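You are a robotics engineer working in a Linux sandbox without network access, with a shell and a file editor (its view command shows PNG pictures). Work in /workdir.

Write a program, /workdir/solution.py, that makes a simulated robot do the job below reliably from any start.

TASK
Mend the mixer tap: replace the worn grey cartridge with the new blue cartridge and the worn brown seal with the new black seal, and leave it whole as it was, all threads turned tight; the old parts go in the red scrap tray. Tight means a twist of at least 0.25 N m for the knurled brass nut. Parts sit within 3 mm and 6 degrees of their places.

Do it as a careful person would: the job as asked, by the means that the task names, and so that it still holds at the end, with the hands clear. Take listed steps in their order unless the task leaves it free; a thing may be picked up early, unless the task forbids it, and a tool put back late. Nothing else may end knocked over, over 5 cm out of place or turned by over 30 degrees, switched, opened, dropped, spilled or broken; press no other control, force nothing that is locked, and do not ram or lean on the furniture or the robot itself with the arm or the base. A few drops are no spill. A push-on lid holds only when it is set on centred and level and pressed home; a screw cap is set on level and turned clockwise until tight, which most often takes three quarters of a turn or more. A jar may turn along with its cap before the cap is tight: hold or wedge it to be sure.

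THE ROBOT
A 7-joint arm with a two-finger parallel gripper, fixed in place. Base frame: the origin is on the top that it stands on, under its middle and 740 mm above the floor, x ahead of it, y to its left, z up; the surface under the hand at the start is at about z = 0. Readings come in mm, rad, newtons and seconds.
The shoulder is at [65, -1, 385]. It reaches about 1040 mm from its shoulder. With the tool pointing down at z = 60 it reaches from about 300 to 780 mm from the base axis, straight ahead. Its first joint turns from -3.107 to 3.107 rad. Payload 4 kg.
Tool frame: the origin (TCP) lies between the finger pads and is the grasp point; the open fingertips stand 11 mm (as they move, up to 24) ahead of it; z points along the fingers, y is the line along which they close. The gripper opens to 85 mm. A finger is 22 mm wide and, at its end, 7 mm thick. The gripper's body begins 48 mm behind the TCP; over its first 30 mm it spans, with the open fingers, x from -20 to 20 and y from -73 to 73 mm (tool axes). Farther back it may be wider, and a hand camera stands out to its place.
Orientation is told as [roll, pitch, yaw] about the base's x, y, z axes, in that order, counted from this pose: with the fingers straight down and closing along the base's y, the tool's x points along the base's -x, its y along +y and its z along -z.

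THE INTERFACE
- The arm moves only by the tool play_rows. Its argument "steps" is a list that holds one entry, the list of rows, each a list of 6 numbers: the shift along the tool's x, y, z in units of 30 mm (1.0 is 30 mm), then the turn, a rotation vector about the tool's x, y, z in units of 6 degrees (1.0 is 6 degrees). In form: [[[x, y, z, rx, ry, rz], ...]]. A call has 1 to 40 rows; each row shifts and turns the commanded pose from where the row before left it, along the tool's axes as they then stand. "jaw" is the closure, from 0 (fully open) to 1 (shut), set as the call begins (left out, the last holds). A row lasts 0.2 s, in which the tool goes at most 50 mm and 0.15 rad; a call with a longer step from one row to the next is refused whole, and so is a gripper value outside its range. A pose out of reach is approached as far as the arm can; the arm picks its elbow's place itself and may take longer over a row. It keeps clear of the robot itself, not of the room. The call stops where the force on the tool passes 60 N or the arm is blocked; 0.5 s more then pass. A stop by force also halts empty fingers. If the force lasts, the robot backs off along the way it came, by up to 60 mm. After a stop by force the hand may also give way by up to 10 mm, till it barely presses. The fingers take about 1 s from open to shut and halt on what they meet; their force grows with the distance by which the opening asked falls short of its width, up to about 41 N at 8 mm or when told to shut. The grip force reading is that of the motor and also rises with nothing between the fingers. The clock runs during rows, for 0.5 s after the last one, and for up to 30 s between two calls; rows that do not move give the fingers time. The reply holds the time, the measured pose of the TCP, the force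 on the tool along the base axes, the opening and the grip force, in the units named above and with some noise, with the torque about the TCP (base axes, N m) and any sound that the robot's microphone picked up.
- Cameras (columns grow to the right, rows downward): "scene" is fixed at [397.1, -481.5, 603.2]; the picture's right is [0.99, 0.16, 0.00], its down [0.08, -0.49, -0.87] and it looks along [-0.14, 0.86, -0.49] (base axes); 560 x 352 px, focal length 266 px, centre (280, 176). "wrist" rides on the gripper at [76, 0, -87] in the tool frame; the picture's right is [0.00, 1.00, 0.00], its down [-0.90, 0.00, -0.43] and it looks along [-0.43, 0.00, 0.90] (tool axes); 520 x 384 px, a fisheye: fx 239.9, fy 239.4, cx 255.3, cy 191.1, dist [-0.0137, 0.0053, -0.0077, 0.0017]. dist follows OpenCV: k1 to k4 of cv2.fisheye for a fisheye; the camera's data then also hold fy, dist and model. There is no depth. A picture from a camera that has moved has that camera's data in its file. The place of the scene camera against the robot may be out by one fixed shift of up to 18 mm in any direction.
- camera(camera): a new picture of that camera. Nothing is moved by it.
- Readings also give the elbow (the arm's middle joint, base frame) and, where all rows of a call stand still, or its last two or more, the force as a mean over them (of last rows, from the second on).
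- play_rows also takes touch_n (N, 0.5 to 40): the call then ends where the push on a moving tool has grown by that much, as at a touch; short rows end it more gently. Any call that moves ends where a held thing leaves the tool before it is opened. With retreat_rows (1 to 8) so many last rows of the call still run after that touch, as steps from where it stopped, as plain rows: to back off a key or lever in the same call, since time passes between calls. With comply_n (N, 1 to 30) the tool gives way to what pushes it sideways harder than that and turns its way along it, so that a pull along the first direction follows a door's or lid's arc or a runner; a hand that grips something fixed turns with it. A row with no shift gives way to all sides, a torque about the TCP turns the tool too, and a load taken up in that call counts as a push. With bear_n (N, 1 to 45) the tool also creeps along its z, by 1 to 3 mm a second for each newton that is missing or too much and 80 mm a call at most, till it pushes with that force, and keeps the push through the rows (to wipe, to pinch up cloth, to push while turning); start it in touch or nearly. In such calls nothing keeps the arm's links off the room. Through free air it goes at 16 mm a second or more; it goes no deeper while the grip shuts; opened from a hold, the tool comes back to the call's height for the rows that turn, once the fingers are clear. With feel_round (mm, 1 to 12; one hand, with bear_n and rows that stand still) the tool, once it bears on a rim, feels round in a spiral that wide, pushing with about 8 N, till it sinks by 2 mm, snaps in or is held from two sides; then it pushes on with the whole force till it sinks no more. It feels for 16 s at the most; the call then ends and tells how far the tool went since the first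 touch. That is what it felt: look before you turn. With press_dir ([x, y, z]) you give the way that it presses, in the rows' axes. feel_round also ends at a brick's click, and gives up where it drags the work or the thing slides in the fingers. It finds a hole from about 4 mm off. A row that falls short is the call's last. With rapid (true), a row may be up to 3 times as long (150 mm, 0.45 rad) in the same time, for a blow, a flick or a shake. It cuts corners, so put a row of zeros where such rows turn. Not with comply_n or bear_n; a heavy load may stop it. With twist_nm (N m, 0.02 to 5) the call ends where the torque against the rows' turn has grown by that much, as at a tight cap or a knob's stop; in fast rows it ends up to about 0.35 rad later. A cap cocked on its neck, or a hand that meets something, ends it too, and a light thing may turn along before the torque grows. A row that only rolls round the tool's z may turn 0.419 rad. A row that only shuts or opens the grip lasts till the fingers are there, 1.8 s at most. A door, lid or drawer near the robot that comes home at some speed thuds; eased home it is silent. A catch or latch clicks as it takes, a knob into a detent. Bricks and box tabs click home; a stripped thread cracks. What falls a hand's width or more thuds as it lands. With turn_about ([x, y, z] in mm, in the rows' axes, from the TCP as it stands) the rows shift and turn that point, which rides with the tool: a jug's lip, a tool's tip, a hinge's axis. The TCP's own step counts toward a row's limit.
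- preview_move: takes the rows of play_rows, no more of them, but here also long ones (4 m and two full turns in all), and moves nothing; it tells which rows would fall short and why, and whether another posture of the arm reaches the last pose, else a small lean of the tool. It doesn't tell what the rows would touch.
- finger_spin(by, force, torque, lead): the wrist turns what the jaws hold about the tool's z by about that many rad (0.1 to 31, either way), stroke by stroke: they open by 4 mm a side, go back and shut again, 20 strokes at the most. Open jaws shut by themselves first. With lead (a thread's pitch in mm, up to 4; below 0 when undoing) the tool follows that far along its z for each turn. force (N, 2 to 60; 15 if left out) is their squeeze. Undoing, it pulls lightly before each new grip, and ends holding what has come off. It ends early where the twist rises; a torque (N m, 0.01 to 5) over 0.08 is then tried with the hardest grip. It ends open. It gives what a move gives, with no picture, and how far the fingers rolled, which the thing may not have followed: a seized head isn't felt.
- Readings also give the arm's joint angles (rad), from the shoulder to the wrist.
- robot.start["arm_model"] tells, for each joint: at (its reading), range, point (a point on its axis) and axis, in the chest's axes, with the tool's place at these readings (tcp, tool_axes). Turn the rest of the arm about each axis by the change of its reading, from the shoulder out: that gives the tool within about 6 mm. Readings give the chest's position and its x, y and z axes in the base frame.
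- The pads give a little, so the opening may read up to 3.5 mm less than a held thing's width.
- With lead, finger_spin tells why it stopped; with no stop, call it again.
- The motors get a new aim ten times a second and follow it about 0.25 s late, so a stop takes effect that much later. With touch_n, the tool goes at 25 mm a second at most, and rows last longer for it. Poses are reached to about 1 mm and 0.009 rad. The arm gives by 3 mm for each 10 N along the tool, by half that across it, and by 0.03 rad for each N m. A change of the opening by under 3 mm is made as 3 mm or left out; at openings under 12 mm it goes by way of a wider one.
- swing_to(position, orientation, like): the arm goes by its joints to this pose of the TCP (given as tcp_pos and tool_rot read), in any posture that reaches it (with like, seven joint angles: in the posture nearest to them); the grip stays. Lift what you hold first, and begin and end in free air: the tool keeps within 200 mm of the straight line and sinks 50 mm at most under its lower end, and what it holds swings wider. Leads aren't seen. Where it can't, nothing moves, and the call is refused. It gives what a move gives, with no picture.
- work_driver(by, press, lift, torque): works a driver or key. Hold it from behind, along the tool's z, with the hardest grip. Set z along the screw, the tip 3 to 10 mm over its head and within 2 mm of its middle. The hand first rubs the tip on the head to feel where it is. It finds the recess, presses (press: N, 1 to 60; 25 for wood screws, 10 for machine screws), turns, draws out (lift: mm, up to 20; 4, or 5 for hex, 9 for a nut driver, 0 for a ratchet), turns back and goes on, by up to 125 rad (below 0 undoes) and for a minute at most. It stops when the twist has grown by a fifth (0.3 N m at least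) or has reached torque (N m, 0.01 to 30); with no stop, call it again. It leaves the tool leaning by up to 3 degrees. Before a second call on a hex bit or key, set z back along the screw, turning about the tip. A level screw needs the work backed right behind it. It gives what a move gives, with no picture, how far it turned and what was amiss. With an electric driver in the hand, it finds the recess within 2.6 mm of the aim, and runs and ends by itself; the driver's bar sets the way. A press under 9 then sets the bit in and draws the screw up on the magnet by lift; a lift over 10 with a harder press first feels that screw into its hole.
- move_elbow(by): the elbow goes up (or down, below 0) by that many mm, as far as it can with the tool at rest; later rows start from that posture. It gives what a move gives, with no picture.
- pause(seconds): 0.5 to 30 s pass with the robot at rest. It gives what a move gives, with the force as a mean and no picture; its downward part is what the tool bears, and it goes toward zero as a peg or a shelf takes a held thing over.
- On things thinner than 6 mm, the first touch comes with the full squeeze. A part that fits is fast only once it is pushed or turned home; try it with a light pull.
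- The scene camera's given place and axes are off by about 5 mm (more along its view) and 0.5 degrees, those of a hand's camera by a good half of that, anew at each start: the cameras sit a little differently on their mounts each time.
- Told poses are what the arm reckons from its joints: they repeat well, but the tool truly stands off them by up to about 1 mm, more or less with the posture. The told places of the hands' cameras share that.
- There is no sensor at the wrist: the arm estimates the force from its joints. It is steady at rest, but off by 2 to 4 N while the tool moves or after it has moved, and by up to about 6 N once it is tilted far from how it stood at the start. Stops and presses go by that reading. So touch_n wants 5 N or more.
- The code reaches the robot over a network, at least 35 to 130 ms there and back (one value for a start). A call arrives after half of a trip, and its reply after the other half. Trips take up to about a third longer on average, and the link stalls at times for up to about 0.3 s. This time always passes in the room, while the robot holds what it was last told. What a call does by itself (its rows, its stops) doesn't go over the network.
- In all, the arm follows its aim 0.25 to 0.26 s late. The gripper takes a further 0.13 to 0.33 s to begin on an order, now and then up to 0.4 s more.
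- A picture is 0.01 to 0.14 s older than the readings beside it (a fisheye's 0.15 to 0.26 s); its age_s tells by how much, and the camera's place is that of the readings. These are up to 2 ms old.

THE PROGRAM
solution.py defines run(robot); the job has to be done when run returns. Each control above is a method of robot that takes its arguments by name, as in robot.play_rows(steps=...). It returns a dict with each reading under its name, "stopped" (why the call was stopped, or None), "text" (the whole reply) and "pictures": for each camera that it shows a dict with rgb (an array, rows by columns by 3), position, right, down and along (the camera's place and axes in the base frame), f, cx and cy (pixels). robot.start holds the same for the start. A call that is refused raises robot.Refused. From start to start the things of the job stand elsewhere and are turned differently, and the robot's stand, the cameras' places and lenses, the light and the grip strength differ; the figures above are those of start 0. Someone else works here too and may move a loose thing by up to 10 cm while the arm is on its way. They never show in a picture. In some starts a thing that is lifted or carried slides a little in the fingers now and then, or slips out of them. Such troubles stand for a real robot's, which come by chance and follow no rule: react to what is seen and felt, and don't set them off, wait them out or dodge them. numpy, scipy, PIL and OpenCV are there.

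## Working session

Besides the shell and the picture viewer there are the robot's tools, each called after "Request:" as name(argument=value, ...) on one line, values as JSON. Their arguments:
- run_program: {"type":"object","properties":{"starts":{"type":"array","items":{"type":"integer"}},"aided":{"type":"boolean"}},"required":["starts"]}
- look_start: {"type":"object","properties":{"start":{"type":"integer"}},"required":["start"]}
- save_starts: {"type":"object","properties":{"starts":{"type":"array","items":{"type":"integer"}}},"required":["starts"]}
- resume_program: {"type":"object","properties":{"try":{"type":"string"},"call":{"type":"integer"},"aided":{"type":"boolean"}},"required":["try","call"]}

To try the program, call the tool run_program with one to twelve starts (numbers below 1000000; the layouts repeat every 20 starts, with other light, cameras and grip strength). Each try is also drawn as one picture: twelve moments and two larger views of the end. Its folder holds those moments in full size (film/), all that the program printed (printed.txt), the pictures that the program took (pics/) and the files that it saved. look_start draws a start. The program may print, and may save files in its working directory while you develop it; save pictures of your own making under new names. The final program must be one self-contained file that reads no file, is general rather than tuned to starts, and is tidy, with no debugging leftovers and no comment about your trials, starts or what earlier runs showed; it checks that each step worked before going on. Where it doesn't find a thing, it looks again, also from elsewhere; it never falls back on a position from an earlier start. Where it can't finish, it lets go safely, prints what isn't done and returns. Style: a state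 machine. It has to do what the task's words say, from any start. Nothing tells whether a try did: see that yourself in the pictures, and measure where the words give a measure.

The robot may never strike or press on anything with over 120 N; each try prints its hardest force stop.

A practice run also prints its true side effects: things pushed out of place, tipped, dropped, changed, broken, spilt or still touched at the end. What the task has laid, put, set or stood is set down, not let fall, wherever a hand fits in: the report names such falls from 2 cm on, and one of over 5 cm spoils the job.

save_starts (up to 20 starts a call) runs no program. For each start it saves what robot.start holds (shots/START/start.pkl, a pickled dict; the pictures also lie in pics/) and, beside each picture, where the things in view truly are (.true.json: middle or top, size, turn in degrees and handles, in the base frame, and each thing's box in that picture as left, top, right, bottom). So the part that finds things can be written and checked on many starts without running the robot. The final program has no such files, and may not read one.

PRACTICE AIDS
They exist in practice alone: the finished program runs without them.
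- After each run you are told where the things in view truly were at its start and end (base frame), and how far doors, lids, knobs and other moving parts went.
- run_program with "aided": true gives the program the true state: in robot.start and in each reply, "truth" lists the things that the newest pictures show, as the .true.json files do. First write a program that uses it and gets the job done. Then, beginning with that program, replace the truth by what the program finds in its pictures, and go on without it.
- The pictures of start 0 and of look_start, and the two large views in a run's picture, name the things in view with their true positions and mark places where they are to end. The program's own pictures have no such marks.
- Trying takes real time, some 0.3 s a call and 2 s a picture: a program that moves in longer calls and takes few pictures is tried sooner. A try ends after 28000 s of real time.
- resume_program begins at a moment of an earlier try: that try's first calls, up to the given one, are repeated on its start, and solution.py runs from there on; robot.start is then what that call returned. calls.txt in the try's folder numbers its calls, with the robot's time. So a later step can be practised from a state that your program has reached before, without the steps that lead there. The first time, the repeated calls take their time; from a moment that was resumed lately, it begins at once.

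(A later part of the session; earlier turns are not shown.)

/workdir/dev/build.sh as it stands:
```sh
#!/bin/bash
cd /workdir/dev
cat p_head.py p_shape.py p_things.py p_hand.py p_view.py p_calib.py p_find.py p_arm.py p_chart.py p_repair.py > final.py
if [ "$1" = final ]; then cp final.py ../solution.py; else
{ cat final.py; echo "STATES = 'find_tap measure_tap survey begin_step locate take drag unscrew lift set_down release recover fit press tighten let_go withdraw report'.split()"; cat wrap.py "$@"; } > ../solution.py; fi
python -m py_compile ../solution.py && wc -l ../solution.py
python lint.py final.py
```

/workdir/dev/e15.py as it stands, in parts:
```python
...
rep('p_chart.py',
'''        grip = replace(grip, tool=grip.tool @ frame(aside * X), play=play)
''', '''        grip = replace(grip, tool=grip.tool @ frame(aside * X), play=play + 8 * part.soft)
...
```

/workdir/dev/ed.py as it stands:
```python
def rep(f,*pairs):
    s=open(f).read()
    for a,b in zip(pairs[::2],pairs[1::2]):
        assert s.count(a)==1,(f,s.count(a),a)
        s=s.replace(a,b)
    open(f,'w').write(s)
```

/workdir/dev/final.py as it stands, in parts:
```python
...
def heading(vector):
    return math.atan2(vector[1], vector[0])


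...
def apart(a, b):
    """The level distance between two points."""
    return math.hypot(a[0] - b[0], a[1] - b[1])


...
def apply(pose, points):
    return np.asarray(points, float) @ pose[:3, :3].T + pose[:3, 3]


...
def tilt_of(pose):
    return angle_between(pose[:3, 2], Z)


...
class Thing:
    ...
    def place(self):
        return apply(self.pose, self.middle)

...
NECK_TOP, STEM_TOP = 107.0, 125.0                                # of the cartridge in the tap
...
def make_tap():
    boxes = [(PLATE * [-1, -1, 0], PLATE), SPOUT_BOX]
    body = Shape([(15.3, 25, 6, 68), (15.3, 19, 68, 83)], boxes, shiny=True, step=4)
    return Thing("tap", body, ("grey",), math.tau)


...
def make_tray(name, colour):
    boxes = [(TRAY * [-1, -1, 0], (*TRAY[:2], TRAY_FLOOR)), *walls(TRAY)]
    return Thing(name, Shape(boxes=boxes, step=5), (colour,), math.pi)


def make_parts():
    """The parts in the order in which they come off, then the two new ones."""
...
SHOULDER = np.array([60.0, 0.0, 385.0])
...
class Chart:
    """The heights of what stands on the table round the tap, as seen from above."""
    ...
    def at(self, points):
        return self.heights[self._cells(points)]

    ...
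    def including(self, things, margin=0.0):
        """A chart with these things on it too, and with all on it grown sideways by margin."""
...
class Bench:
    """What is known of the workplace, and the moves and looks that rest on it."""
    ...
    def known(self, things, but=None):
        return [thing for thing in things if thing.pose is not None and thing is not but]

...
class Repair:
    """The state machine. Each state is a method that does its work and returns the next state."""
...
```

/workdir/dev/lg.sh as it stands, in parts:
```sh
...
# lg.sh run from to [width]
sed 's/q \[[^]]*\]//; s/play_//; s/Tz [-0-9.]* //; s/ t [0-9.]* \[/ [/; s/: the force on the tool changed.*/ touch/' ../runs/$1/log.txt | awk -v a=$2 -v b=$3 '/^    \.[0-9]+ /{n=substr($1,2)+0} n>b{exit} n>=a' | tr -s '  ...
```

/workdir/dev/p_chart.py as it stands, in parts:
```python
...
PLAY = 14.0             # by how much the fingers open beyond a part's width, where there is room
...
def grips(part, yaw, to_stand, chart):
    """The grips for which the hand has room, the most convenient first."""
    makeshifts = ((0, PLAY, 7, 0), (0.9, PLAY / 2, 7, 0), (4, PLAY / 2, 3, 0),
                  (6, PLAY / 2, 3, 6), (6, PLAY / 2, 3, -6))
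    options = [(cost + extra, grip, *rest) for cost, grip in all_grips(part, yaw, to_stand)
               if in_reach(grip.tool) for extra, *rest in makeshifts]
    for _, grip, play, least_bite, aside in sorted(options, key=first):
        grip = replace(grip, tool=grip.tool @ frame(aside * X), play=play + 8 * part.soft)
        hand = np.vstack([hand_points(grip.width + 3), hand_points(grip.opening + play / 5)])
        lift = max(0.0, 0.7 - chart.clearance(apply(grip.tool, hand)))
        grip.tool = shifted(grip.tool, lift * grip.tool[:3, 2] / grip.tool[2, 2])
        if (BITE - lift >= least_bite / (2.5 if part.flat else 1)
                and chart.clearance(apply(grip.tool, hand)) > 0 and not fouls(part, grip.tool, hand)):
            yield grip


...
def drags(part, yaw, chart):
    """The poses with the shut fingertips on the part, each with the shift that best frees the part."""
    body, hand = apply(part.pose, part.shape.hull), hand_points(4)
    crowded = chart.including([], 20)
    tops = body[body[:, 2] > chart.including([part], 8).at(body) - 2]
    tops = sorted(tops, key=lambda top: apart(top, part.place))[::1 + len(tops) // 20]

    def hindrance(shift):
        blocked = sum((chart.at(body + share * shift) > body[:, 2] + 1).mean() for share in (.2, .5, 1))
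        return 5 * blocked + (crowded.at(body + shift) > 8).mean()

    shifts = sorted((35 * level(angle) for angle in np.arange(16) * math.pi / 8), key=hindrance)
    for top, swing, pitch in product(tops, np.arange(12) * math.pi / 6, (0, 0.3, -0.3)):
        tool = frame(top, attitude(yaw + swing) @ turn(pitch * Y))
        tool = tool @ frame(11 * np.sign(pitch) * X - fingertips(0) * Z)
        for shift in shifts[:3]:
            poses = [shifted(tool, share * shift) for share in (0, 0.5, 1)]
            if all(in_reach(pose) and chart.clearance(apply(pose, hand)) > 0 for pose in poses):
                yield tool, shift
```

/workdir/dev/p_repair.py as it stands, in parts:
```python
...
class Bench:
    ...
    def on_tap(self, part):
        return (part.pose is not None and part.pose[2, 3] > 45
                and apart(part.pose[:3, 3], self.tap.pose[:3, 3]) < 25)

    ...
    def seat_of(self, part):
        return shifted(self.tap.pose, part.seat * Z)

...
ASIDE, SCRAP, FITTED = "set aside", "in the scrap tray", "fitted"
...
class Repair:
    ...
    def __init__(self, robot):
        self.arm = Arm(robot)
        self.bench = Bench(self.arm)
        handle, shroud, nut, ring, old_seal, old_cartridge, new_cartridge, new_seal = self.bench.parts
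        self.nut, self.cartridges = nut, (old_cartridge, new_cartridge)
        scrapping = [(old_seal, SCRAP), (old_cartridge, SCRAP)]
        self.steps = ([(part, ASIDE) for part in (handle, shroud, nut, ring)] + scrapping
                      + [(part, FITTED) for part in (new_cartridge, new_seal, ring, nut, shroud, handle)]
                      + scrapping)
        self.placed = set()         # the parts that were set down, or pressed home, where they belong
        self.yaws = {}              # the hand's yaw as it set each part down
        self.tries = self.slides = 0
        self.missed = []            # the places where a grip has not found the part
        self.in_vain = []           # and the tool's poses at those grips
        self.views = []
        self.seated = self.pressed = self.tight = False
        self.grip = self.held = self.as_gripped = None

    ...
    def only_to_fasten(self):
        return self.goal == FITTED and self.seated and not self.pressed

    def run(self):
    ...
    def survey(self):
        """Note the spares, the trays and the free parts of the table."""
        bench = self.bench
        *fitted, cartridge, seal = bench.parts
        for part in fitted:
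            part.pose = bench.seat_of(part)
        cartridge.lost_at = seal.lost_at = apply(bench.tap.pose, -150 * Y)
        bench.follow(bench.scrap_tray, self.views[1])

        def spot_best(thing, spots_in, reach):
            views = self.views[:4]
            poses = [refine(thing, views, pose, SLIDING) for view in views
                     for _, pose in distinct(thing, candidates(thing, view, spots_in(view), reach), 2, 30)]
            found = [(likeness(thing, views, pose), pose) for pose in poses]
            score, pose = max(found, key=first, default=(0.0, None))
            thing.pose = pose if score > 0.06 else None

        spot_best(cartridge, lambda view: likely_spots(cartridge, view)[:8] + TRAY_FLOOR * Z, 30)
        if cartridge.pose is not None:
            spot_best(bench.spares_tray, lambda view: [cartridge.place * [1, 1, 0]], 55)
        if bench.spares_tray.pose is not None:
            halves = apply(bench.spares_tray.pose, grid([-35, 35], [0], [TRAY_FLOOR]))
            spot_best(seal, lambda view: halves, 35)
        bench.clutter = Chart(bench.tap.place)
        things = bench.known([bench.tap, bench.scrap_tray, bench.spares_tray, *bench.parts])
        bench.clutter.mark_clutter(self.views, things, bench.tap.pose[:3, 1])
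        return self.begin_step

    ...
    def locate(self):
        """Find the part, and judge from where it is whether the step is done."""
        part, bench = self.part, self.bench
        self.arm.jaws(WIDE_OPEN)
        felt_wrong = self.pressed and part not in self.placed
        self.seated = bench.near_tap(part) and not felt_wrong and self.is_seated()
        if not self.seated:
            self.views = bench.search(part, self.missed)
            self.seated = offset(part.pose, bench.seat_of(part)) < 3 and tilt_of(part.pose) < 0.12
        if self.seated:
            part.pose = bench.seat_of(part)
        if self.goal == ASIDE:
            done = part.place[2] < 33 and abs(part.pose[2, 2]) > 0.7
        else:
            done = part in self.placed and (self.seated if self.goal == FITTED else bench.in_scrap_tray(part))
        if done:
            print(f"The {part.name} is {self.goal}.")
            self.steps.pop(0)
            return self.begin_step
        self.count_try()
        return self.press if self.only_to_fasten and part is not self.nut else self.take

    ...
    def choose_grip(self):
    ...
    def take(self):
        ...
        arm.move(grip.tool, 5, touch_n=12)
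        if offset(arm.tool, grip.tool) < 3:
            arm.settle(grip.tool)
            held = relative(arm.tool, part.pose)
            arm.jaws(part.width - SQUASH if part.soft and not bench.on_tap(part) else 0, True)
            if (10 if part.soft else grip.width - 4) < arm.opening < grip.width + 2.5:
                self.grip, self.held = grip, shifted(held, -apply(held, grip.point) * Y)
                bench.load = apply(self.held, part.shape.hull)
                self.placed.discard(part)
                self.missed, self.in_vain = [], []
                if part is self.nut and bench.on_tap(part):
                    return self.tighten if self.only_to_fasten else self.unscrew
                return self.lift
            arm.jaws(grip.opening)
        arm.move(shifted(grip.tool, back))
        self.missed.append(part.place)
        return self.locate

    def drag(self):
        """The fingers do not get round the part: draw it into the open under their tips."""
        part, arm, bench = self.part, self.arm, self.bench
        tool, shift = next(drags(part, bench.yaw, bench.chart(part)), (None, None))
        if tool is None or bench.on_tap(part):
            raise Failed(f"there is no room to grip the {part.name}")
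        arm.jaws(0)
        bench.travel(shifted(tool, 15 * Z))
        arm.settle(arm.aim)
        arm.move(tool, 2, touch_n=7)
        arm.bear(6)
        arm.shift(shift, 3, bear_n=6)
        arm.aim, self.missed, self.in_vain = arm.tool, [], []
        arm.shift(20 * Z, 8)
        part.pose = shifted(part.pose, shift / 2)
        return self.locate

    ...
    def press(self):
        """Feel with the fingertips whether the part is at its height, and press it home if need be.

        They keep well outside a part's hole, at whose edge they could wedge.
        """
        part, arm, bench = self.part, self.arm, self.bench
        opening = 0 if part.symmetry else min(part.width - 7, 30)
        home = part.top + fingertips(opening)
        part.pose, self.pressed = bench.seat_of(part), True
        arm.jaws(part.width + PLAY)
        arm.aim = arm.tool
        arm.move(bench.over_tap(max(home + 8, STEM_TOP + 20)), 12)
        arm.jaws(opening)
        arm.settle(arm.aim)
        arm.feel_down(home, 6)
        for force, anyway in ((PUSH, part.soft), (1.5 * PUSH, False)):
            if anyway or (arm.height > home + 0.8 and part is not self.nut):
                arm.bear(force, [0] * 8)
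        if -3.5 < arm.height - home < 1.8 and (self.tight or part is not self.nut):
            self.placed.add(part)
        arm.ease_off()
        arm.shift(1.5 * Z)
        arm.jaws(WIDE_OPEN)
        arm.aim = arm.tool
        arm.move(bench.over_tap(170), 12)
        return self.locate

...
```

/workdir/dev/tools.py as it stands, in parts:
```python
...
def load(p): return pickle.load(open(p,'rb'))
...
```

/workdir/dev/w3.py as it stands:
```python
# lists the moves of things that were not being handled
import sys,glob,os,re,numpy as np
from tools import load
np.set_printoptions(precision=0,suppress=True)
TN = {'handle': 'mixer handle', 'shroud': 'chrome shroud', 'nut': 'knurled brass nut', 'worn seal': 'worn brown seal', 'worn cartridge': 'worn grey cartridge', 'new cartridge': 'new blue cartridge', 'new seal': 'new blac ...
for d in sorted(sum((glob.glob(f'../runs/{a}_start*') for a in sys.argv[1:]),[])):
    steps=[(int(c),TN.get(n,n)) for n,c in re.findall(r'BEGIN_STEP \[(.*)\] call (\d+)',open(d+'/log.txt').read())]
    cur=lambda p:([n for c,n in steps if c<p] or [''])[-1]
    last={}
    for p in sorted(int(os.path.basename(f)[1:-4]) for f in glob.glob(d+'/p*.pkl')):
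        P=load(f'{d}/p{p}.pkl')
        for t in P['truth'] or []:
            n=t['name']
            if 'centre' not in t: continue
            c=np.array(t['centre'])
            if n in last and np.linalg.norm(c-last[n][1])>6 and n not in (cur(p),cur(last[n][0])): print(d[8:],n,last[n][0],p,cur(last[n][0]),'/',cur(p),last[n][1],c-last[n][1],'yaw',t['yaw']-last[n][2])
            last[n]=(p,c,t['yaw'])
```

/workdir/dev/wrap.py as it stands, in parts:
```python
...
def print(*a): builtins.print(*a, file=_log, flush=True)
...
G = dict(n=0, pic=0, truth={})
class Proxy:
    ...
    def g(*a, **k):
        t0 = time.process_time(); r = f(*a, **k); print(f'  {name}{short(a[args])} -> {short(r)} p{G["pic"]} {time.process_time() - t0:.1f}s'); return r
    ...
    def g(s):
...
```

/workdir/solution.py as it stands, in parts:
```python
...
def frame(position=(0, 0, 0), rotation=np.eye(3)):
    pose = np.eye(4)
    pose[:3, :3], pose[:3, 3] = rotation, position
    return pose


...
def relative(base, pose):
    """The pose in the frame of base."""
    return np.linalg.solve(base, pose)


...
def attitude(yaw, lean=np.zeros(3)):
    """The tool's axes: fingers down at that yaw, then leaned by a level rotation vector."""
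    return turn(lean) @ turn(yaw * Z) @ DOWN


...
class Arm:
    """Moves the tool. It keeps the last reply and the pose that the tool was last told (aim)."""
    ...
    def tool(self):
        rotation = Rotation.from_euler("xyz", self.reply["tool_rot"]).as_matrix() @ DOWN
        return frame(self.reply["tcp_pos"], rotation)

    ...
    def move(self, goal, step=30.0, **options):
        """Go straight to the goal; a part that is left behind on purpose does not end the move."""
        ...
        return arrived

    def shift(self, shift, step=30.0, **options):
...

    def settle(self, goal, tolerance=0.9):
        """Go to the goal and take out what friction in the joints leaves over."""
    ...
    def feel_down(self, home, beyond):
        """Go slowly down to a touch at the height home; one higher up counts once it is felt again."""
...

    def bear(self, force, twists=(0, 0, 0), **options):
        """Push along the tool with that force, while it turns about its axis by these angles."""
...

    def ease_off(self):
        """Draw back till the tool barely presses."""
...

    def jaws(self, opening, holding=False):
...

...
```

```bash
cd /workdir/dev; ./build.sh final >/dev/null; cat >> ../solution.py <<'E'
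np.set_printoptions(precision=1, suppress=True)
def run(robot):
    arm = Arm(robot); b = arm.tool[:3, 3] * [1, 1, 0]
    def show(t):
        r = robot.camera(camera='wrist'); cv2.imwrite(f'z_{t}.png', cv2.resize(r['pictures']['wrist']['rgb'][130:330, 155:355, ::-1], None, fx=3, fy=3, interpolation=cv2.INTER_CUBIC))
        print(t, arm.tool[:3, 3] - b, arm.opening, arm.reply['finger_force'], arm.reply['ft_force'], [(x['centre'], x['tilt']) for x in r['truth'] if 'black seal' in x['name'] or 'blue' in x['name']])
    show('0')
    arm.jaws(30.5); show('loose')
    arm.feel_down(107, 3); show('down')
    arm.bear(20, [0] * 8); show('bear')
    arm.ease_off(); arm.jaws(47); show('open')
E
```

```text
(no output)
```

Request:
resume_program(try="075_start424", call=372, aided=true)

```text
start 424: the program ran to its end; ended at 584 s after 10 calls; force stops 0; side effects: none; picture: runs/080_start424/film.png
truly, at the start (base frame, mm): new blue cartridge middle [609.0, 398.0, 40.0], turned -137.0 degrees; new black seal middle [652.0, 437.0, 8.0], turned -137.0 degrees; chrome shroud middle [526.0, 194.0, 87.0], turned -131.0 degrees; mixer handle middle [503.0, 215.0, 119.0], turned -131.0 degrees; red scrap tray top [386.0, 65.0, 4.0], turned -131.0 degrees; red scrap tray middle [386.0, 65.0, 8.0], turned -131.0 degrees; tap leaflet middle [759.0, 108.0, 133.0], turned -142.0 degrees
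truly, at the end (base frame, mm): new blue cartridge middle [526.0, 195.0, 89.0], turned -132.0 degrees; new black seal middle [527.0, 196.0, 108.0], turned -148.0 degrees; pressure ring middle [489.0, 489.0, 4.0], turned -163.0 degrees; chrome shroud middle [355.0, 210.0, 19.0], turned -131.0 degrees; mixer handle middle [503.0, 320.0, 13.0], turned 19.0 degrees; knurled brass nut middle [479.0, 418.0, 16.0], turned -162.0 degrees; worn grey cartridge middle [366.0, 55.0, 40.0], turned -131.0 degrees; worn brown seal middle [411.0, 70.0, 8.0], turned -132.0 degrees; red scrap tray top [386.0, 65.0, 4.0], turned -131.0 degrees; spares tray middle [611.0, 314.0, 8.0], turned -131.0 degrees; red scrap tray middle [386.0, 65.0, 8.0], turned -131.0 degrees; tap leaflet middle [759.0, 108.0, 133.0], turned -142.0 degrees
0 [  0.    0.  130.1] 32.3 25.5 [-0.3, -1.2, -0.5] [([526.0, 194.0, 89.0], 0), ([526.0, 196.0, 110.0], 1)]
loose [  0.    0.  130.1] 32.3 5.4 [-0.1, -1.3, -0.8] [([526.0, 194.0, 89.0], 0), ([526.0, 196.0, 110.0], 1)]
down [  0.2  -0.3 106.6] 31.6 4.2 [-2.0, -2.5, 4.4] [([526.0, 195.0, 89.0], 0), ([526.0, 196.0, 110.0], 4)]
bear [  0.7   0.  104.7] 31.6 24.9 [-6.0, -3.0, 20.4] [([526.0, 195.0, 89.0], 0), ([527.0, 196.0, 110.0], 4)]
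open [ -0.4  -0.5 101.9] 46.8 0.0 [1.0, -0.6, -0.5] [([526.0, 195.0, 89.0], 0), ([527.0, 196.0, 108.0], 12)]
```

```bash
cd /workdir/runs/080_start424; python -c "
import cv2,numpy as np
a=[cv2.imread(f'z_{t}.png') for t in ('0','open')]
cv2.imwrite('/tmp/a.png',np.hstack(a))"
```

```text
(no output)
```

View /tmp/a.png

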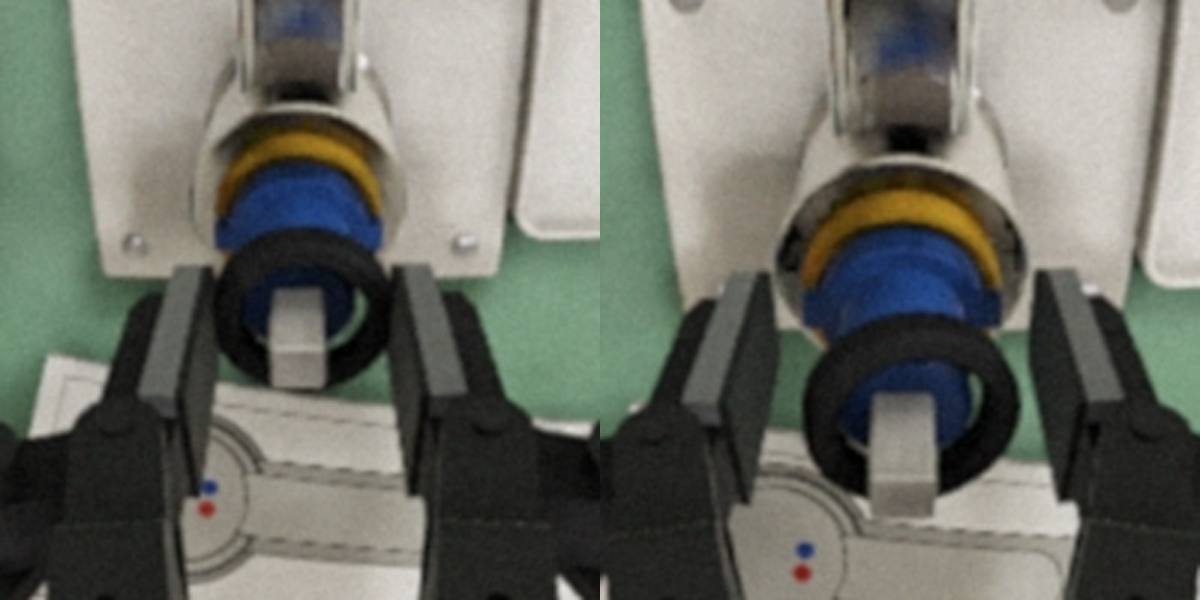

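```bash
cd /workdir/dev; cat > exp_press.py <<'E'
np.set_printoptions(precision=1, suppress=True)
def run(robot):
    import pickle
    arm = Arm(robot)
    tap = np.array(TAPPOSE); yaw = YAW
    def over(h, s=0): return frame(tap[:3, 3] + h * Z, attitude(yaw + s))
    def show(t, pic=False):
        r = robot.camera(camera='wrist')
        if pic: cv2.imwrite(f'z_{t}.png', cv2.resize(r['pictures']['wrist']['rgb'][130:330, 155:355, ::-1], None, fx=3, fy=3, interpolation=cv2.INTER_CUBIC))
        print(t, relative(tap, arm.tool)[:3, 3], arm.opening, arm.reply['ft_force'], [(x['centre'], x['tilt']) for x in r['truth'] if 'black seal' in x['name'] or 'blue' in x['name']])
    show('0')
    arm.jaws(47); arm.aim = arm.tool
    for opening, swing, tw in PLAN:
        arm.move(over(146, swing), 12); arm.jaws(opening); arm.settle(arm.aim)
        arm.feel_down(114.5, 6); show(f'touch{opening}')
        arm.bear(30, tw); show(f'bear{opening}', True)
        arm.ease_off(); arm.shift(1.5 * Z); arm.jaws(47); arm.aim = arm.tool
        arm.move(over(146, swing), 12); show('up')
E
mk() { ./build.sh final >/dev/null; python - "$1" >> ../solution.py <<'E'
import pickle,sys
d=pickle.load(open('/workdir/runs/075_start424/state7.pkl','rb'))
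print('TAPPOSE =',d['poses'][0].tolist()); print('YAW =',d['yaw']); print('PLAN =',sys.argv[1])
E
cat exp_press.py >> ../solution.py; }; declare -f mk > mk.sh; mk "[(23.5, 0, [0]*8), (23.5, 0.8, [0]*8)]"; grep -n "^YAW" ../solution.py
```

```text
1961:YAW = -0.7098172424488509
```

Request:
resume_program(try="075_start424", call=391, aided=true)

```text
start 424: the program ran to its end; ended at 676 s after 25 calls; force stops 0; side effects: none; picture: runs/081_start424/film.png
truly, at the start (base frame, mm): new blue cartridge middle [609.0, 398.0, 40.0], turned -137.0 degrees; new black seal middle [652.0, 437.0, 8.0], turned -137.0 degrees; chrome shroud middle [526.0, 194.0, 87.0], turned -131.0 degrees; mixer handle middle [503.0, 215.0, 119.0], turned -131.0 degrees; red scrap tray top [386.0, 65.0, 4.0], turned -131.0 degrees; red scrap tray middle [386.0, 65.0, 8.0], turned -131.0 degrees; tap leaflet middle [759.0, 108.0, 133.0], turned -142.0 degrees
truly, at the end (base frame, mm): new blue cartridge middle [527.0, 195.0, 89.0], turned -130.0 degrees; new black seal middle [527.0, 195.0, 87.0], turned -145.0 degrees; pressure ring middle [489.0, 489.0, 4.0], turned -163.0 degrees; chrome shroud middle [355.0, 210.0, 19.0], turned -131.0 degrees; mixer handle middle [503.0, 320.0, 13.0], turned 19.0 degrees; knurled brass nut middle [479.0, 418.0, 16.0], turned -162.0 degrees; worn grey cartridge middle [366.0, 55.0, 40.0], turned -131.0 degrees; worn brown seal middle [411.0, 70.0, 8.0], turned -132.0 degrees; red scrap tray top [386.0, 65.0, 4.0], turned -131.0 degrees; spares tray middle [611.0, 314.0, 8.0], turned -131.0 degrees; red scrap tray middle [386.0, 65.0, 8.0], turned -131.0 degrees; tap leaflet middle [759.0, 108.0, 133.0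], turned -142.0 degrees
0 [ -0.    0.5 170.4] 85.3 [-0.1, 1.0, -1.1] [([526.0, 195.0, 89.0], 1), ([526.0, 196.0, 105.0], 11)]
touch23.5 [ -0.2   0.5 132.9] 23.2 [0.8, 0.2, 2.1] [([526.0, 195.0, 89.0], 0), ([526.0, 195.0, 104.0], 9)]
bear23.5 [ -1.2   1.4 114.6] 25.2 [-3.5, -6.2, 28.1] [([526.0, 195.0, 89.0], 0), ([527.0, 195.0, 87.0], 1)]
up [ -0.2   0.  146.4] 47.6 [-0.6, -0.4, -0.8] [([526.0, 195.0, 89.0], 0), ([527.0, 195.0, 87.0], 0)]
touch23.5 [ -0.5   0.4 114.8] 23.2 [-1.5, 0.4, 0.7] [([526.0, 195.0, 89.0], 0), ([527.0, 195.0, 87.0], 0)]
bear23.5 [ -1.    0.2 114.3] 24.8 [-9.9, -2.3, 30.2] [([527.0, 195.0, 89.0], 0), ([527.0, 195.0, 87.0], 0)]
up [ -0.2   0.5 146.5] 47.6 [-0.5, -1.3, -1.0] [([527.0, 195.0, 89.0], 0), ([527.0, 195.0, 87.0], 0)]
```

Request:
resume_program(try="075_start424", call=372, aided=true)

```text
start 424: the program ran to its end; ended at 602 s after 26 calls; force stops 0; side effects: none; picture: runs/082_start424/film.png
truly, at the start (base frame, mm): new blue cartridge middle [609.0, 398.0, 40.0], turned -137.0 degrees; new black seal middle [652.0, 437.0, 8.0], turned -137.0 degrees; chrome shroud middle [526.0, 194.0, 87.0], turned -131.0 degrees; mixer handle middle [503.0, 215.0, 119.0], turned -131.0 degrees; red scrap tray top [386.0, 65.0, 4.0], turned -131.0 degrees; red scrap tray middle [386.0, 65.0, 8.0], turned -131.0 degrees; tap leaflet middle [759.0, 108.0, 133.0], turned -142.0 degrees
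truly, at the end (base frame, mm): new blue cartridge middle [527.0, 195.0, 89.0], turned -130.0 degrees; new black seal middle [527.0, 195.0, 109.0], turned -141.0 degrees; pressure ring middle [489.0, 489.0, 4.0], turned -163.0 degrees; chrome shroud middle [355.0, 210.0, 19.0], turned -131.0 degrees; mixer handle middle [503.0, 320.0, 13.0], turned 19.0 degrees; knurled brass nut middle [479.0, 418.0, 16.0], turned -162.0 degrees; worn grey cartridge middle [366.0, 55.0, 40.0], turned -131.0 degrees; worn brown seal middle [411.0, 70.0, 8.0], turned -132.0 degrees; red scrap tray top [386.0, 65.0, 4.0], turned -131.0 degrees; spares tray middle [611.0, 314.0, 8.0], turned -131.0 degrees; red scrap tray middle [386.0, 65.0, 8.0], turned -131.0 degrees; tap leaflet middle [759.0, 108.0, 133.0], turned -142.0 degrees
0 [ -0.8  -0.1 130.1] 32.3 [-0.3, -1.2, -0.5] [([526.0, 194.0, 89.0], 0), ([526.0, 196.0, 110.0], 1)]
touch23.5 [  0.    0.1 137.9] 23.7 [-1.2, 0.1, 1.9] [([526.0, 194.0, 89.0], 0), ([526.0, 196.0, 110.0], 2)]
bear23.5 [ -1.3   0.8 137.3] 25.2 [-7.4, -4.6, 31.2] [([527.0, 195.0, 89.0], 0), ([527.0, 195.0, 110.0], 1)]
up [ -0.4   0.3 146.6] 47.2 [-0.4, 1.1, -2.1] [([527.0, 195.0, 89.0], 0), ([527.0, 195.0, 110.0], 1)]
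touch23.5 [ -0.4  -0.2 137.7] 23.7 [-1.4, -1.2, 0.1] [([527.0, 195.0, 89.0], 0), ([527.0, 195.0, 110.0], 1)]
bear23.5 [ -0.8  -0.1 137. ] 24.8 [-9.0, -3.6, 29.1] [([527.0, 195.0, 89.0], 0), ([527.0, 195.0, 109.0], 3)]
up [  0.4  -0.1 145.6] 47.2 [-0.1, -0.1, -1.0] [([527.0, 195.0, 89.0], 0), ([527.0, 195.0, 109.0], 4)]
```

```bash
cd /workdir/dev; sed -n 475,486p p_repair.py; grep -h -A14 "^PRESS \[new seal\]" ../runs/07[234]*/log.txt | grep "bear_n" | sed 's/.* w \([0-9.]*\) .*/\1/' | sort -n | tr '\n' ' '; echo; grep "examine(new seal)\|follow(spares\|survey" ../runs/075_start424/log.txt | cut -c1-330 | head -20
cat > q1.py <<'E'
import pickle, numpy as np
from final import *
import final
np.set_printoptions(precision=1, suppress=True)
R='/workdir/runs/075_start424/'
d=pickle.load(open(R+'state7.pkl','rb'))
s=Repair.__new__(Repair); b=s.bench=Bench.__new__(Bench)
b.tap,b.parts=make_tap(),make_parts(); b.scrap_tray,b.spares_tray=make_tray('a','red'),make_tray('b','grey')
for t,p in zip([b.tap,b.scrap_tray,b.spares_tray,*b.parts],d['poses']): t.pose=p; print(t.name, None if p is None else relative(d['poses'][0],p)[:3,3])
b.clutter=Chart(b.tap.place); b.clutter.heights=np.load(R+'clutter.npy').astype(np.float32); b.yaw=d['yaw']
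for xy in [(-286,-84),(-250,-60),(-225,-50),(-200,-40),(-176,-31)]:
    p=apply(b.tap.pose,[*xy,4]); print(xy,p,apart(p,SHOULDER),b.clutter.at(p))
import cv2
h=b.clutter.including(b.known([b.tap,b.scrap_tray,b.spares_tray,*b.parts])).heights
cv2.imwrite('/tmp/a.png',np.clip(h*3+40*(h>0),0,255).astype(np.uint8)[150:650,150:650])
E
python q1.py
```

```text
        if self.goal == ASIDE:
            done = part.place[2] < 33 and abs(part.pose[2, 2]) > 0.7
        else:
            done = part in self.placed and (self.seated if self.goal == FITTED else bench.in_scrap_tray(part))
        if done:
            print(f"The {part.name} is {self.goal}.")
            self.steps.pop(0)
            return self.begin_step
        self.count_try()
        return self.press if self.only_to_fasten and part is not self.nut else self.take

    def plan_set_down(self, held, grip, position, taken=()):
26.8 27.2 27.2 27.2 27.3 27.3 27.3 27.4 27.5 27.5 27.5 27.6 27.6 27.6 27.6 27.6 27.7 28.0 28.0 28.1 28.1 28.1 28.1 28.1 28.3 28.4 
  survey scrap tray <[190.6 -17.4   0. ] tilt 0 yaw -180> spares tray <[-240.1  -64.     0. ] tilt 0 yaw 175> new cartridge <[-207.5  -72.4    4. ] tilt 0 yaw 162> new seal <[-263.6  -66.8    4. ] tilt 0 yaw 125>
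  follow(spares tray) -> 1.48 p251 0.1s
  follow(spares tray) -> 0.10 p294 0.1s
  examine(new seal) -> (0.48 <[-285.   -85.8    4. ] tilt 0 yaw 125>) p294 0.9s
  follow(spares tray) -> 34.75 p307 2.9s
  examine(new seal) -> (0.56 <[-261.2  -62.9    4. ] tilt 0 yaw 130>) p307 3.6s
  follow(spares tray) -> 27.38 p323 2.9s
  examine(new seal) -> (0.57 <[-230.8  -50.5    4. ] tilt 0 yaw 167>) p323 3.6s
  follow(spares tray) -> 31.93 p337 3.2s
  examine(new seal) -> (0.56 <[-200.6  -39.7    4. ] tilt 0 yaw 132>) p337 4.0s
  follow(spares tray) -> 13.94 p352 3.2s
  examine(new seal) -> (0.56 <[-176.   -31.3    4. ] tilt 0 yaw -91>) p352 4.0s
  examine(new seal) -> (0.18 <[   2.8 -201.5   16.4] tilt 90 yaw -5>) p440 2.4s
  examine(new seal) -> (0.00 None) p468 2.3s
  examine(new seal) -> (0.09 <[ -54.7 -263.    16.4] tilt 90 yaw -173>) p483 2.3s
  examine(new seal) -> (0.00 None) p489 0.8s
  examine(new seal) -> (0.00 None) p501 0.7s
  follow(spares tray) -> 0.84 p510 0.1s
  examine(new seal) -> (0.00 None) p510 0.7s
  examine(new seal) -> (0.00 None) p516 0.8s
tap [ 0. -0.  0.]
a [190.5 -18.4   0. ]
b [-239.8  -62.5    0. ]
handle [ -95.5 -125.     0. ]
shroud [ 101.2 -139.6    0. ]
nut [-138.2 -180.8    0. ]
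pressure ring [-198.3 -220.1    0. ]
worn seal [170.  -7.   4.]
worn cartridge [210.9 -30.3   4. ]
new cartridge [ 0. -0. 53.]
new seal [-264.4  -63.6    4. ]
(-286, -84) [648.9 466.9   4. ] 751.5192154654169 0.0
(-250, -60) [643.7 423.9   4. ] 721.3609811101603 0.0
(-225, -50) [635.  398.4   4. ] 699.5145560264716 0.0
(-200, -40) [626.2 372.9   4. ] 678.0336002866012 0.0
(-176, -31) [617.4 348.9   4. ] 657.6103909060748 0.0
```

```bash
cd /workdir/dev; grep -n "soft" bak30/*.py bak37/*.py bak41/*.py | grep -v "final.py" | cut -c1-190 | head -40; grep -c "^DRAG" ../runs/0[5-7]*/log.txt 2>/dev/null | grep -v ":0" 
```

```text
bak30/p_calib.py:38:    for reach, loss in ((7, "soft_l1"), (4, "soft_l1"), (2, "cauchy"), (1.5, "cauchy")):
bak30/p_find.py:27:    score = correlate(view.soft_edges, pixels, np.stack([nx * nx - ny * ny, 2 * nx * ny], 1), reach)
bak30/p_repair.py:469:            arm.jaws(part.width - SQUASH if part.soft and not bench.on_tap(part) else 0, True)
bak30/p_repair.py:470:            if (10 if part.soft else grip.width - 4) < arm.opening < grip.width + 2.5:
bak30/p_repair.py:522:            if drawn and part.soft and self.seated:
bak30/p_things.py:31:    def soft(self):
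bak30/p_view.py:80:        for derived in ("edges", "soft_edges", "colours"):
bak30/p_view.py:99:    def soft_edges(self):
bak30/p_view.py:165:        values = least_squares(misses, values, loss="soft_l1", f_scale=0.7, max_nfev=8).x
bak37/p_calib.py:38:    for reach, loss in ((7, "soft_l1"), (4, "soft_l1"), (2, "cauchy"), (1.5, "cauchy")):
bak37/p_chart.py:117:        grip = replace(grip, tool=grip.tool @ frame(aside * X), play=play + 8 * part.soft)
bak37/p_find.py:27:    score = correlate(view.soft_edges, pixels, np.stack([nx * nx - ny * ny, 2 * nx * ny], 1), reach)
bak37/p_repair.py:545:            arm.jaws(part.width - SQUASH if part.soft and not bench.on_tap(part) else 0, True)
bak37/p_repair.py:546:            if (10 if part.soft else grip.width - 4) < arm.opening < grip.width + 2.5:
bak37/p_repair.py:613:            if drawn and part.soft and self.seated:
bak37/p_things.py:33:    def soft(self):
bak37/p_view.py:81:        for derived in ("edges", "soft_edges", "colours"):
bak37/p_view.py:100:    def soft_edges(self):
bak37/p_view.py:167:        values = least_squares(misses, values, loss="soft_l1", f_scale=0.7, max_nfev=8).x
bak41/p_calib.py:38:    for reach, loss in ((7, "soft_l1"), (4, "soft_l1"), (2, "cauchy"), (1.5, "cauchy")):
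bak41/p_chart.py:123:        grip = replace(grip, tool=grip.tool @ frame(aside * X), play=play + 8 * part.soft)
bak41/p_find.py:27:    score = correlate(view.soft_edges, pixels, np.stack([nx * nx - ny * ny, 2 * nx * ny], 1), reach)
bak41/p_repair.py:545:            arm.jaws(part.width - SQUASH if part.soft and not bench.on_tap(part) else 0, True)
bak41/p_repair.py:546:            if (10 if part.soft else grip.width - 4) < arm.opening < grip.width + 2.5:
bak41/p_repair.py:613:            if drawn and part.soft and self.seated:
bak41/p_things.py:33:    def soft(self):
bak41/p_view.py:81:        for derived in ("edges", "soft_edges", "colours"):
bak41/p_view.py:100:    def soft_edges(self):
bak41/p_view.py:167:        values = least_squares(misses, values, loss="soft_l1", f_scale=0.7, max_nfev=8).x
../runs/075_start424/log.txt:4
```

```bash
cd /workdir/dev; mkdir -p bak82; cp p_*.py bak82/; cat > e19.py <<'E'
from ed import rep
rep('p_chart.py', '''    makeshifts = ((0, PLAY, 7, 0), (0.9, PLAY / 2, 7, 0), (4, PLAY / 2, 3, 0),
                  (6, PLAY / 2, 3, 6), (6, PLAY / 2, 3, -6))
''', '''    makeshifts = [(0, PLAY, 7, 0), (0.9, PLAY / 2, 7, 0), (4, PLAY / 2, 3, 0),
                  (6, PLAY / 2, 3, 6), (6, PLAY / 2, 3, -6)]
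    if part.soft:       # it may be oval, so more play is better
        makeshifts += [(extra - 4, play + 8, *rest) for extra, play, *rest in makeshifts]
''', 'play=play + 8 * part.soft)', 'play=play)')
rep('p_repair.py',
'''        self.tries = self.slides = 0
        self.missed = []  ''', '''        self.tries = self.slides = self.presses = 0
        self.missed = []  ''',
'self.seated = self.pressed = self.tight = False', 'self.seated = self.tight = False',
'''        return self.goal == FITTED and self.seated and not self.pressed
''', '''        return self.goal == FITTED and self.seated and not self.presses

    @property
    def stuck_on_neck(self):
        """The new seal has got only part of the way down the cartridge."""
        part, bench = self.part, self.bench
        return (self.goal == FITTED and part.soft and bench.on_tap(part)
                and part.place[2] < NECK_TOP and apart(part.place, bench.tap.pose[:3, 3]) < 3)
''',
'''        self.tries = self.slides = 0
        self.missed, self.in_vain, self.pressed = [], [], False
''', '''        self.tries = self.slides = self.presses = 0
        self.missed, self.in_vain = [], []
''',
'felt_wrong = self.pressed and part', 'felt_wrong = self.presses and part',
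'''        return self.press if self.only_to_fasten and part is not self.nut else self.take
''', '''        if (self.only_to_fasten and part is not self.nut) or (self.stuck_on_neck and self.presses < 4):
            return self.press
        return self.take
''',
'''        They keep well outside a part's hole, at whose edge they could wedge.
''', '''        They keep well outside a part's hole, at whose edge they could wedge. A seal may spread
        them and let them slide past; then they come closer together the next time.
''',
'''min(part.width - 7, 30)''', '''min(part.width - 7, 30) - 2 * part.soft * (self.presses % 2)''',
'''        part.pose, self.pressed = bench.seat_of(part), True
''', '''        part.pose = bench.seat_of(part)
        self.presses += 1
''',
'''        if -3.5 < arm.height - home < 1.8 and (self.tight or part is not self.nut):
            self.placed.add(part)
''', '''        self.placed.discard(part)
        if (-3.5 < arm.height - home < 1.8 and arm.opening < part.width - 3
                and (self.tight or part is not self.nut)):
            self.placed.add(part)
''')
E
python e19.py; grep -n "pressed" p_repair.py; ./build.sh; grep -h -A12 "^PRESS \[pressure ring\]" ../runs/07[2345]*/log.txt | grep "touch_n\|bear_n" | sed 's/.* w \([0-9.]*\) .*/\1/' | sort -n | tr '\n' ' '
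cat >> q1.py <<'E'
seal=b.parts[-1]; s.steps=[(seal,FITTED)]; s.yaws={}; s.in_vain=[]; s.seated=False
seal.pose=frame(apply(b.tap.pose,[-285,-85.8,4])); g=s.choose_grip(); print(g and (relative(b.tap.pose,g.tool)[:3,3],g.play,math.degrees(tilt_of(g.tool))))
for y in range(-34,1,4):
    row=''
    for x in range(-54,-20,3):
        seal.pose=frame(apply(b.spares_tray.pose,[x,y,4])); g=s.choose_grip(); row+=f'{g.play:3.0f}' if g else '  -'
    print(y,row)
E
python q1.py | tail -10
```

```text
309:        self.placed = set()         # the parts that were set down, or pressed home, where they belong
2058 ../solution.py
unused globals set()
unused attrs set()
long lines []
27.5 27.5 27.5 27.5 27.6 27.6 27.6 27.6 27.6 27.6 27.6 27.7 27.7 28.0 28.0 28.0 28.0 28.0 28.0 28.0 28.1 28.1 28.1 28.1 28.3 28.3 28.3 28.4 None
-34   -  -  -  -  -  7  7 15 22 22 22 22
-30   -  -  -  -  -  7  7 15 22 22 22 22
-26   -  -  -  -  7  7  7 15 22 22 22 22
-22   -  -  7  7  7  7  7 15 22 22 22 22
-18   7  7  7  7  7  7 15 15 22 22 22 22
-14  15 15 15 15 15 15 15 22 22 22 22 22
-10  22 22 22 22 22 22 22 22 22 22 22 22
-6  22 22 22 22 22 22 22 22 22 22 22 22
-2  22 22 22 22 22 22 22 22 22 22 22 22
```

```bash
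cd /workdir/dev; cat > e20.py <<'E'
from ed import rep
rep('p_chart.py', '''    """The poses with the shut fingertips on the part, each with the shift that best frees the part."""
''', '''    """The poses with the shut fingertips on the part, each with the shift that best frees the part.

    A ring that lies flat is hooked instead, with a corner of the fingertips in its hole.
    """
''', '''    for top, swing, pitch in product(tops, np.arange(12) * math.pi / 6, (0, 0.3, -0.3)):
''', '''    pitches = (0, 0.3, -0.3)
    if part.lies_flat:
        tops, pitches, yaw = [part.place], (0.45, -0.45), heading(shifts[0]) + math.pi / 2
    for top, swing, pitch in product(tops, np.arange(12) * math.pi / 6, pitches):
''')
rep('p_things.py', '''    @property
    def soft(self):
''', '''    @property
    def lies_flat(self):
        return self.flat and abs(self.pose[2, 2]) > 0.99

    @property
    def soft(self):
''')
rep('p_repair.py', '''        arm.bear(6)
        arm.shift(shift, 3, bear_n=6)
''', '''        if part.lies_flat:
            arm.shift(Z)
            arm.shift(shift, 3, touch_n=10)
        else:
            arm.bear(6)
            arm.shift(shift, 3, bear_n=6)
''')
E
python e20.py; cat mkresume.py; cat hook_drag.py; python w3.py 072 2>&1 | tail -12 | cut -c1-200;  python w3.py 073 2>&1 | tail -12 | cut -c1-200
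```

```text
import sys,pickle,zlib,base64,numpy as np
from tools import load
d,left=sys.argv[1],int(sys.argv[2]); S=load(f'../runs/{d}/state{left}.pkl')
S={k:(v.tolist() if isinstance(v,(np.ndarray,np.floating)) else v) for k,v in S.items()}; S['poses']=[None if p is None else p.tolist() for p in S['poses']]
c=base64.b64encode(zlib.compress(np.load(f'../runs/{d}/clutter.npy').tobytes(),9))
open('hook_resume.py','w').write(f'''
import zlib, base64
S={S!r}
C={c!r}
def run(robot):
    P = Proxy(robot); P.start = dict(robot.pause(seconds=0.5)); P.start['pictures'] = robot.camera(camera='wrist')['pictures']; G['n'] = S['call'] + 2
    R = G['job'] = Repair(P); b = R.bench
    b.mount, b.white, b.yaw = np.array(S['mount']), np.array(S['white']), S['yaw']
    for t, q in zip((b.tap, b.scrap_tray, b.spares_tray, *b.parts), S['poses']): t.pose = None if q is None else np.array(q)
    b.clutter = Chart(b.tap.place); b.clutter.heights = np.frombuffer(zlib.decompress(base64.b64decode(C)), np.uint16).reshape(800, 800).astype(np.float32)
    R.steps = R.steps[len(R.steps) - S['left']:][:NSTEPS]; R.placed = {{p for p in b.parts if p.name in S['placed']}}
    if 'aim' in S: R.arm.aim = np.array(S['aim'])
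    R.find_tap = lambda: R.begin_step
    try: R.run()
    except Exception: print(traceback.format_exc()); raise
    builtins.print('left', len(R.steps))
NSTEPS = {sys.argv[3] if len(sys.argv)>3 else 99}
'''); print('resume at call',S['call'])

import random
_follow = Arm.follow
def follow(self, poses, **o):
    rng = G.setdefault('rng', random.Random(int(abs(self.robot.start['tcp_pos'][0]) * 1000 + self.robot.start['pictures']['wrist']['rgb'].sum())))
    J = G['job']
    if self.holding and sys._getframe(1).f_code.co_name == 'travel' and J.tries <= 2 and G.get('dropped') != len(J.steps) and rng.random() < PDROP:
        G['dropped'] = len(J.steps)
        k = rng.randrange(1, max(2, len(poses) - 2)); _follow(self, poses[:k], **o)
        print('FORCED DROP'); _follow(self, poses[k:k + 3], jaw=max(0, 1 - (self.opening + 24) / 85)); self.holding = False; self.aim = self.tool
        raise Slipped
    return _follow(self, poses, **o)
Arm.follow = follow
PDROP = 0.25
_cg = Repair.choose_grip
def cg(s):
    if not s.bench.on_tap(s.part) and G.get('dragged') != len(s.steps):
        G['dragged'] = len(s.steps); return None
    return _cg(s)
Repair.choose_grip = cg
PDROP = 0.3
```

```bash
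cd /workdir/dev; python mkresume.py 075_start424 7 2; cat > hook_ring.py <<'E'

_cg = Repair.choose_grip
def cg(s):
    if s.part.name == 'pressure ring' and not s.bench.on_tap(s.part) and G.get('dragged') != len(s.steps):
        G['dragged'] = len(s.steps); return None
    return _cg(s)
Repair.choose_grip = cg
E
./build.sh hook_resume.py hook_ring.py
```

```text
resume at call 287
2096 ../solution.py
unused globals set()
unused attrs set()
long lines []
```

Request:
resume_program(try="075_start424", call=287, aided=true)

```text
start 424: the program ran to its end; ended at 614 s after 104 calls; force stops 0; side effects: none; picture: runs/083_start424/film.png
truly, at the start (base frame, mm): new blue cartridge middle [609.0, 398.0, 40.0], turned -137.0 degrees; new black seal middle [652.0, 437.0, 8.0], turned -137.0 degrees; chrome shroud middle [526.0, 194.0, 87.0], turned -131.0 degrees; mixer handle middle [503.0, 215.0, 119.0], turned -131.0 degrees; red scrap tray top [386.0, 65.0, 4.0], turned -131.0 degrees; red scrap tray middle [386.0, 65.0, 8.0], turned -131.0 degrees; tap leaflet middle [759.0, 108.0, 133.0], turned -142.0 degrees
truly, at the end (base frame, mm): new blue cartridge middle [527.0, 195.0, 89.0], turned -130.0 degrees; pressure ring middle [526.0, 195.0, 95.0], turned -159.0 degrees; chrome shroud middle [355.0, 210.0, 19.0], turned -131.0 degrees; mixer handle middle [503.0, 320.0, 13.0], turned 19.0 degrees; knurled brass nut middle [479.0, 418.0, 16.0], turned -162.0 degrees; worn grey cartridge middle [366.0, 55.0, 40.0], turned -131.0 degrees; worn brown seal middle [411.0, 70.0, 8.0], turned -132.0 degrees; red scrap tray top [386.0, 65.0, 4.0], turned -131.0 degrees; tap leaflet middle [759.0, 108.0, 133.0], turned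 -142.0 degrees; red scrap tray middle [386.0, 65.0, 8.0], turned -131.0 degrees; spares tray middle [632.0, 416.0, 8.0], turned -137.0 degrees
left 0
```

```bash
cd /workdir/dev; grep -A9 "^DRAG" ../runs/083_start424/log.txt | sed 's/q \[[^]]*\]//; s/play_//; s/Tz [-0-9.]* //' | tr -s ' ' | cut -c1-150; grep "^[A-Z]\|examine(\|follow(\|choose_grip" ../runs/083_start424/log.txt | cut -c1-130
```

```text
DRAG [new seal] call 296 t 449.7
 .297 1 {'jaw': 1.0} t 452.8 [-271.8 -70.8 87.6] L3.5 F [0.3, -0.9, -0.3] w 0.0 
 .298 15 t 456.6 [-285.4 -86.3 49. ] L25.8 F [2.4, -1.1, -1.3] w 0.0 
 .299 8 {'touch_n': 7} t 458.9 [-284.7 -85.8 33.9] L25.8 F [-0.6, -0.6, 1.0] w 0.0 
 .300 1 t 459.7 [-284.6 -85.9 35.3] L25.8 F [1.0, 0.2, -0.5] w 0.0 
 .301 12 {'touch_n': 10} t 462.7 [-258.7 -62.8 34.7] L25.8 F [0.4, 1.2, -2.3] w 0.0 
 .302 3 t 463.9 [-258.2 -63.2 55.1] L25.8 F [1.3, -0.1, -1.1] w 0.0 
LOCATE [new seal] call 302 t 463.9
 .303 1 {'jaw': 0.0} t 465.9 [-258.1 -63.1 54.6] L25.7 F [1.2, -0.2, -1.0] w 84.8 
 .304 15 t 469.6 [-211.1 -14.7 88. ] L0.2 F [-0.3, -0.2, -0.6] w 84.8 
--
DRAG [pressure ring] call 347 t 540.0
 .348 1 {'jaw': 1.0} t 542.9 [-197.8 -229.5 89.8] L0.3 F [-0.3, -2.7, -1.0] w 0.0 
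 .349 33 t 550.1 [-197. -218.9 45.4] L25.8 F [2.2, -1.8, -0.3] w 0.0 
 .350 1 t 551.1 [-197.8 -219.1 45.6] L25.5 F [1.0, -1.1, -0.9] w 0.0 
 .351 8 {'touch_n': 7} t 553.3 [-198. -219.6 30.4] L25.5 F [-0.7, -1.6, 0.6] w 0.0 
 .352 1 t 554.1 [-197.9 -219.6 31.7] L25.5 F [-0.6, -0.8, -0.1] w 0.0 
 .353 12 {'touch_n': 10} t 557.9 [-220.6 -193.6 31.3] L25.5 F [-0.5, 0.2, -0.5] w 0.0 
 .354 3 t 559.1 [-220.6 -194.1 51.7] L25.5 F [-1.2, -0.2, -3.1] w 0.0 
LOCATE [pressure ring] call 354 t 559.1
 .355 1 {'jaw': 0.0} t 561.2 [-220.6 -194.1 51.3] L25.5 F [-1.2, -0.4, -3.1] w 85.3 
BEGIN_STEP [new seal] call 289 t 443.5
LOCATE [new seal] call 289 t 443.5
  follow(spares tray) -> 0.13 p296 0.1s
  examine(new seal) -> (0.54 <[-285.   -85.5    4. ] tilt 0 yaw 138>) p296 0.9s
TAKE [new seal] call 296 t 449.7
  choose_grip() -> None p296 0.2s
DRAG [new seal] call 296 t 449.7
LOCATE [new seal] call 302 t 463.9
  follow(spares tray) -> 2.21 p309 0.1s
  examine(new seal) -> (0.52 <[-261.9  -66.     4. ] tilt 0 yaw 162>) p309 0.8s
TAKE [new seal] call 309 t 472.7
  choose_grip() -> Grip<[-261.2  -66.8   28.6] tilt 177 yaw -45> w33+22.0 up[0. 0. 1.] p309 0.1s
LIFT [new seal] call 315 t 483.4
FIT [new seal] call 317 t 484.2
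PRESS [new seal] call 326 t 515.1
LOCATE [new seal] call 337 t 531.1
The new seal is fitted.
BEGIN_STEP [pressure ring] call 340 t 532.8
LOCATE [pressure ring] call 340 t 532.8
  follow(nut) -> 0.15 p347 0.1s
  examine(pressure ring) -> (0.51 <[-198.3 -220.1    0. ] tilt 0 yaw -70>) p347 0.8s
TAKE [pressure ring] call 347 t 540.0
DRAG [pressure ring] call 347 t 540.0
LOCATE [pressure ring] call 354 t 559.1
  follow(nut) -> 0.48 p361 0.1s
  examine(pressure ring) -> (0.53 <[-216.7 -197.4    0. ] tilt 0 yaw 172>) p361 0.8s
TAKE [pressure ring] call 361 t 571.5
  choose_grip() -> Grip<[-216.7 -197.4   23.9] tilt 180 yaw -90> w35+14.0 up[0. 0. 1.] p361 0.1s
LIFT [pressure ring] call 368 t 581.4
FIT [pressure ring] call 370 t 582.2
PRESS [pressure ring] call 379 t 597.0
LOCATE [pressure ring] call 386 t 608.0
The pressure ring is fitted.
BEGIN_STEP [] call 390 t 611.0
WITHDRAW [] call 390 t 611.0
REPORT [] call 391 t 613.8
The tap is mended.
```

```bash
cd /workdir/dev; python - <<'E'
from ed import rep
rep('p_repair.py','draw it into the open under their tips.','draw it into the open with their tips.')
E
python mkresume.py 075_start424 7 1; sed -i 's/    R.find_tap = lambda: R.begin_step/    R.find_tap = lambda: R.locate; R.presses = 1; R.part.pose = b.seat_of(R.part)/' hook_resume.py; ./build.sh hook_resume.py
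```

```text
resume at call 287
2089 ../solution.py
unused globals set()
unused attrs set()
long lines []
```

Request:
resume_program(try="075_start424", call=391, aided=true)

```text
start 424: the program ran to its end; ended at 727 s after 62 calls; force stops 0; side effects: none; picture: runs/084_start424/film.png
truly, at the start (base frame, mm): new blue cartridge middle [609.0, 398.0, 40.0], turned -137.0 degrees; new black seal middle [652.0, 437.0, 8.0], turned -137.0 degrees; chrome shroud middle [526.0, 194.0, 87.0], turned -131.0 degrees; mixer handle middle [503.0, 215.0, 119.0], turned -131.0 degrees; red scrap tray top [386.0, 65.0, 4.0], turned -131.0 degrees; red scrap tray middle [386.0, 65.0, 8.0], turned -131.0 degrees; tap leaflet middle [759.0, 108.0, 133.0], turned -142.0 degrees
truly, at the end (base frame, mm): new blue cartridge middle [526.0, 195.0, 89.0], turned -132.0 degrees; new black seal middle [527.0, 194.0, 87.0], turned -146.0 degrees; pressure ring middle [489.0, 489.0, 4.0], turned -163.0 degrees; chrome shroud middle [355.0, 210.0, 19.0], turned -131.0 degrees; mixer handle middle [503.0, 320.0, 13.0], turned 19.0 degrees; knurled brass nut middle [479.0, 418.0, 16.0], turned -162.0 degrees; worn grey cartridge middle [366.0, 55.0, 40.0], turned -131.0 degrees; worn brown seal middle [411.0, 70.0, 8.0], turned -132.0 degrees; red scrap tray top [386.0, 65.0, 4.0], turned -131.0 degrees; tap leaflet middle [759.0, 108.0, 133.0], turned -142.0 degrees; spares tray middle [611.0, 314.0, 8.0], turned -131.0 degrees; red scrap tray middle [386.0, 65.0, 8.0], turned -131.0 degrees
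left 0
```

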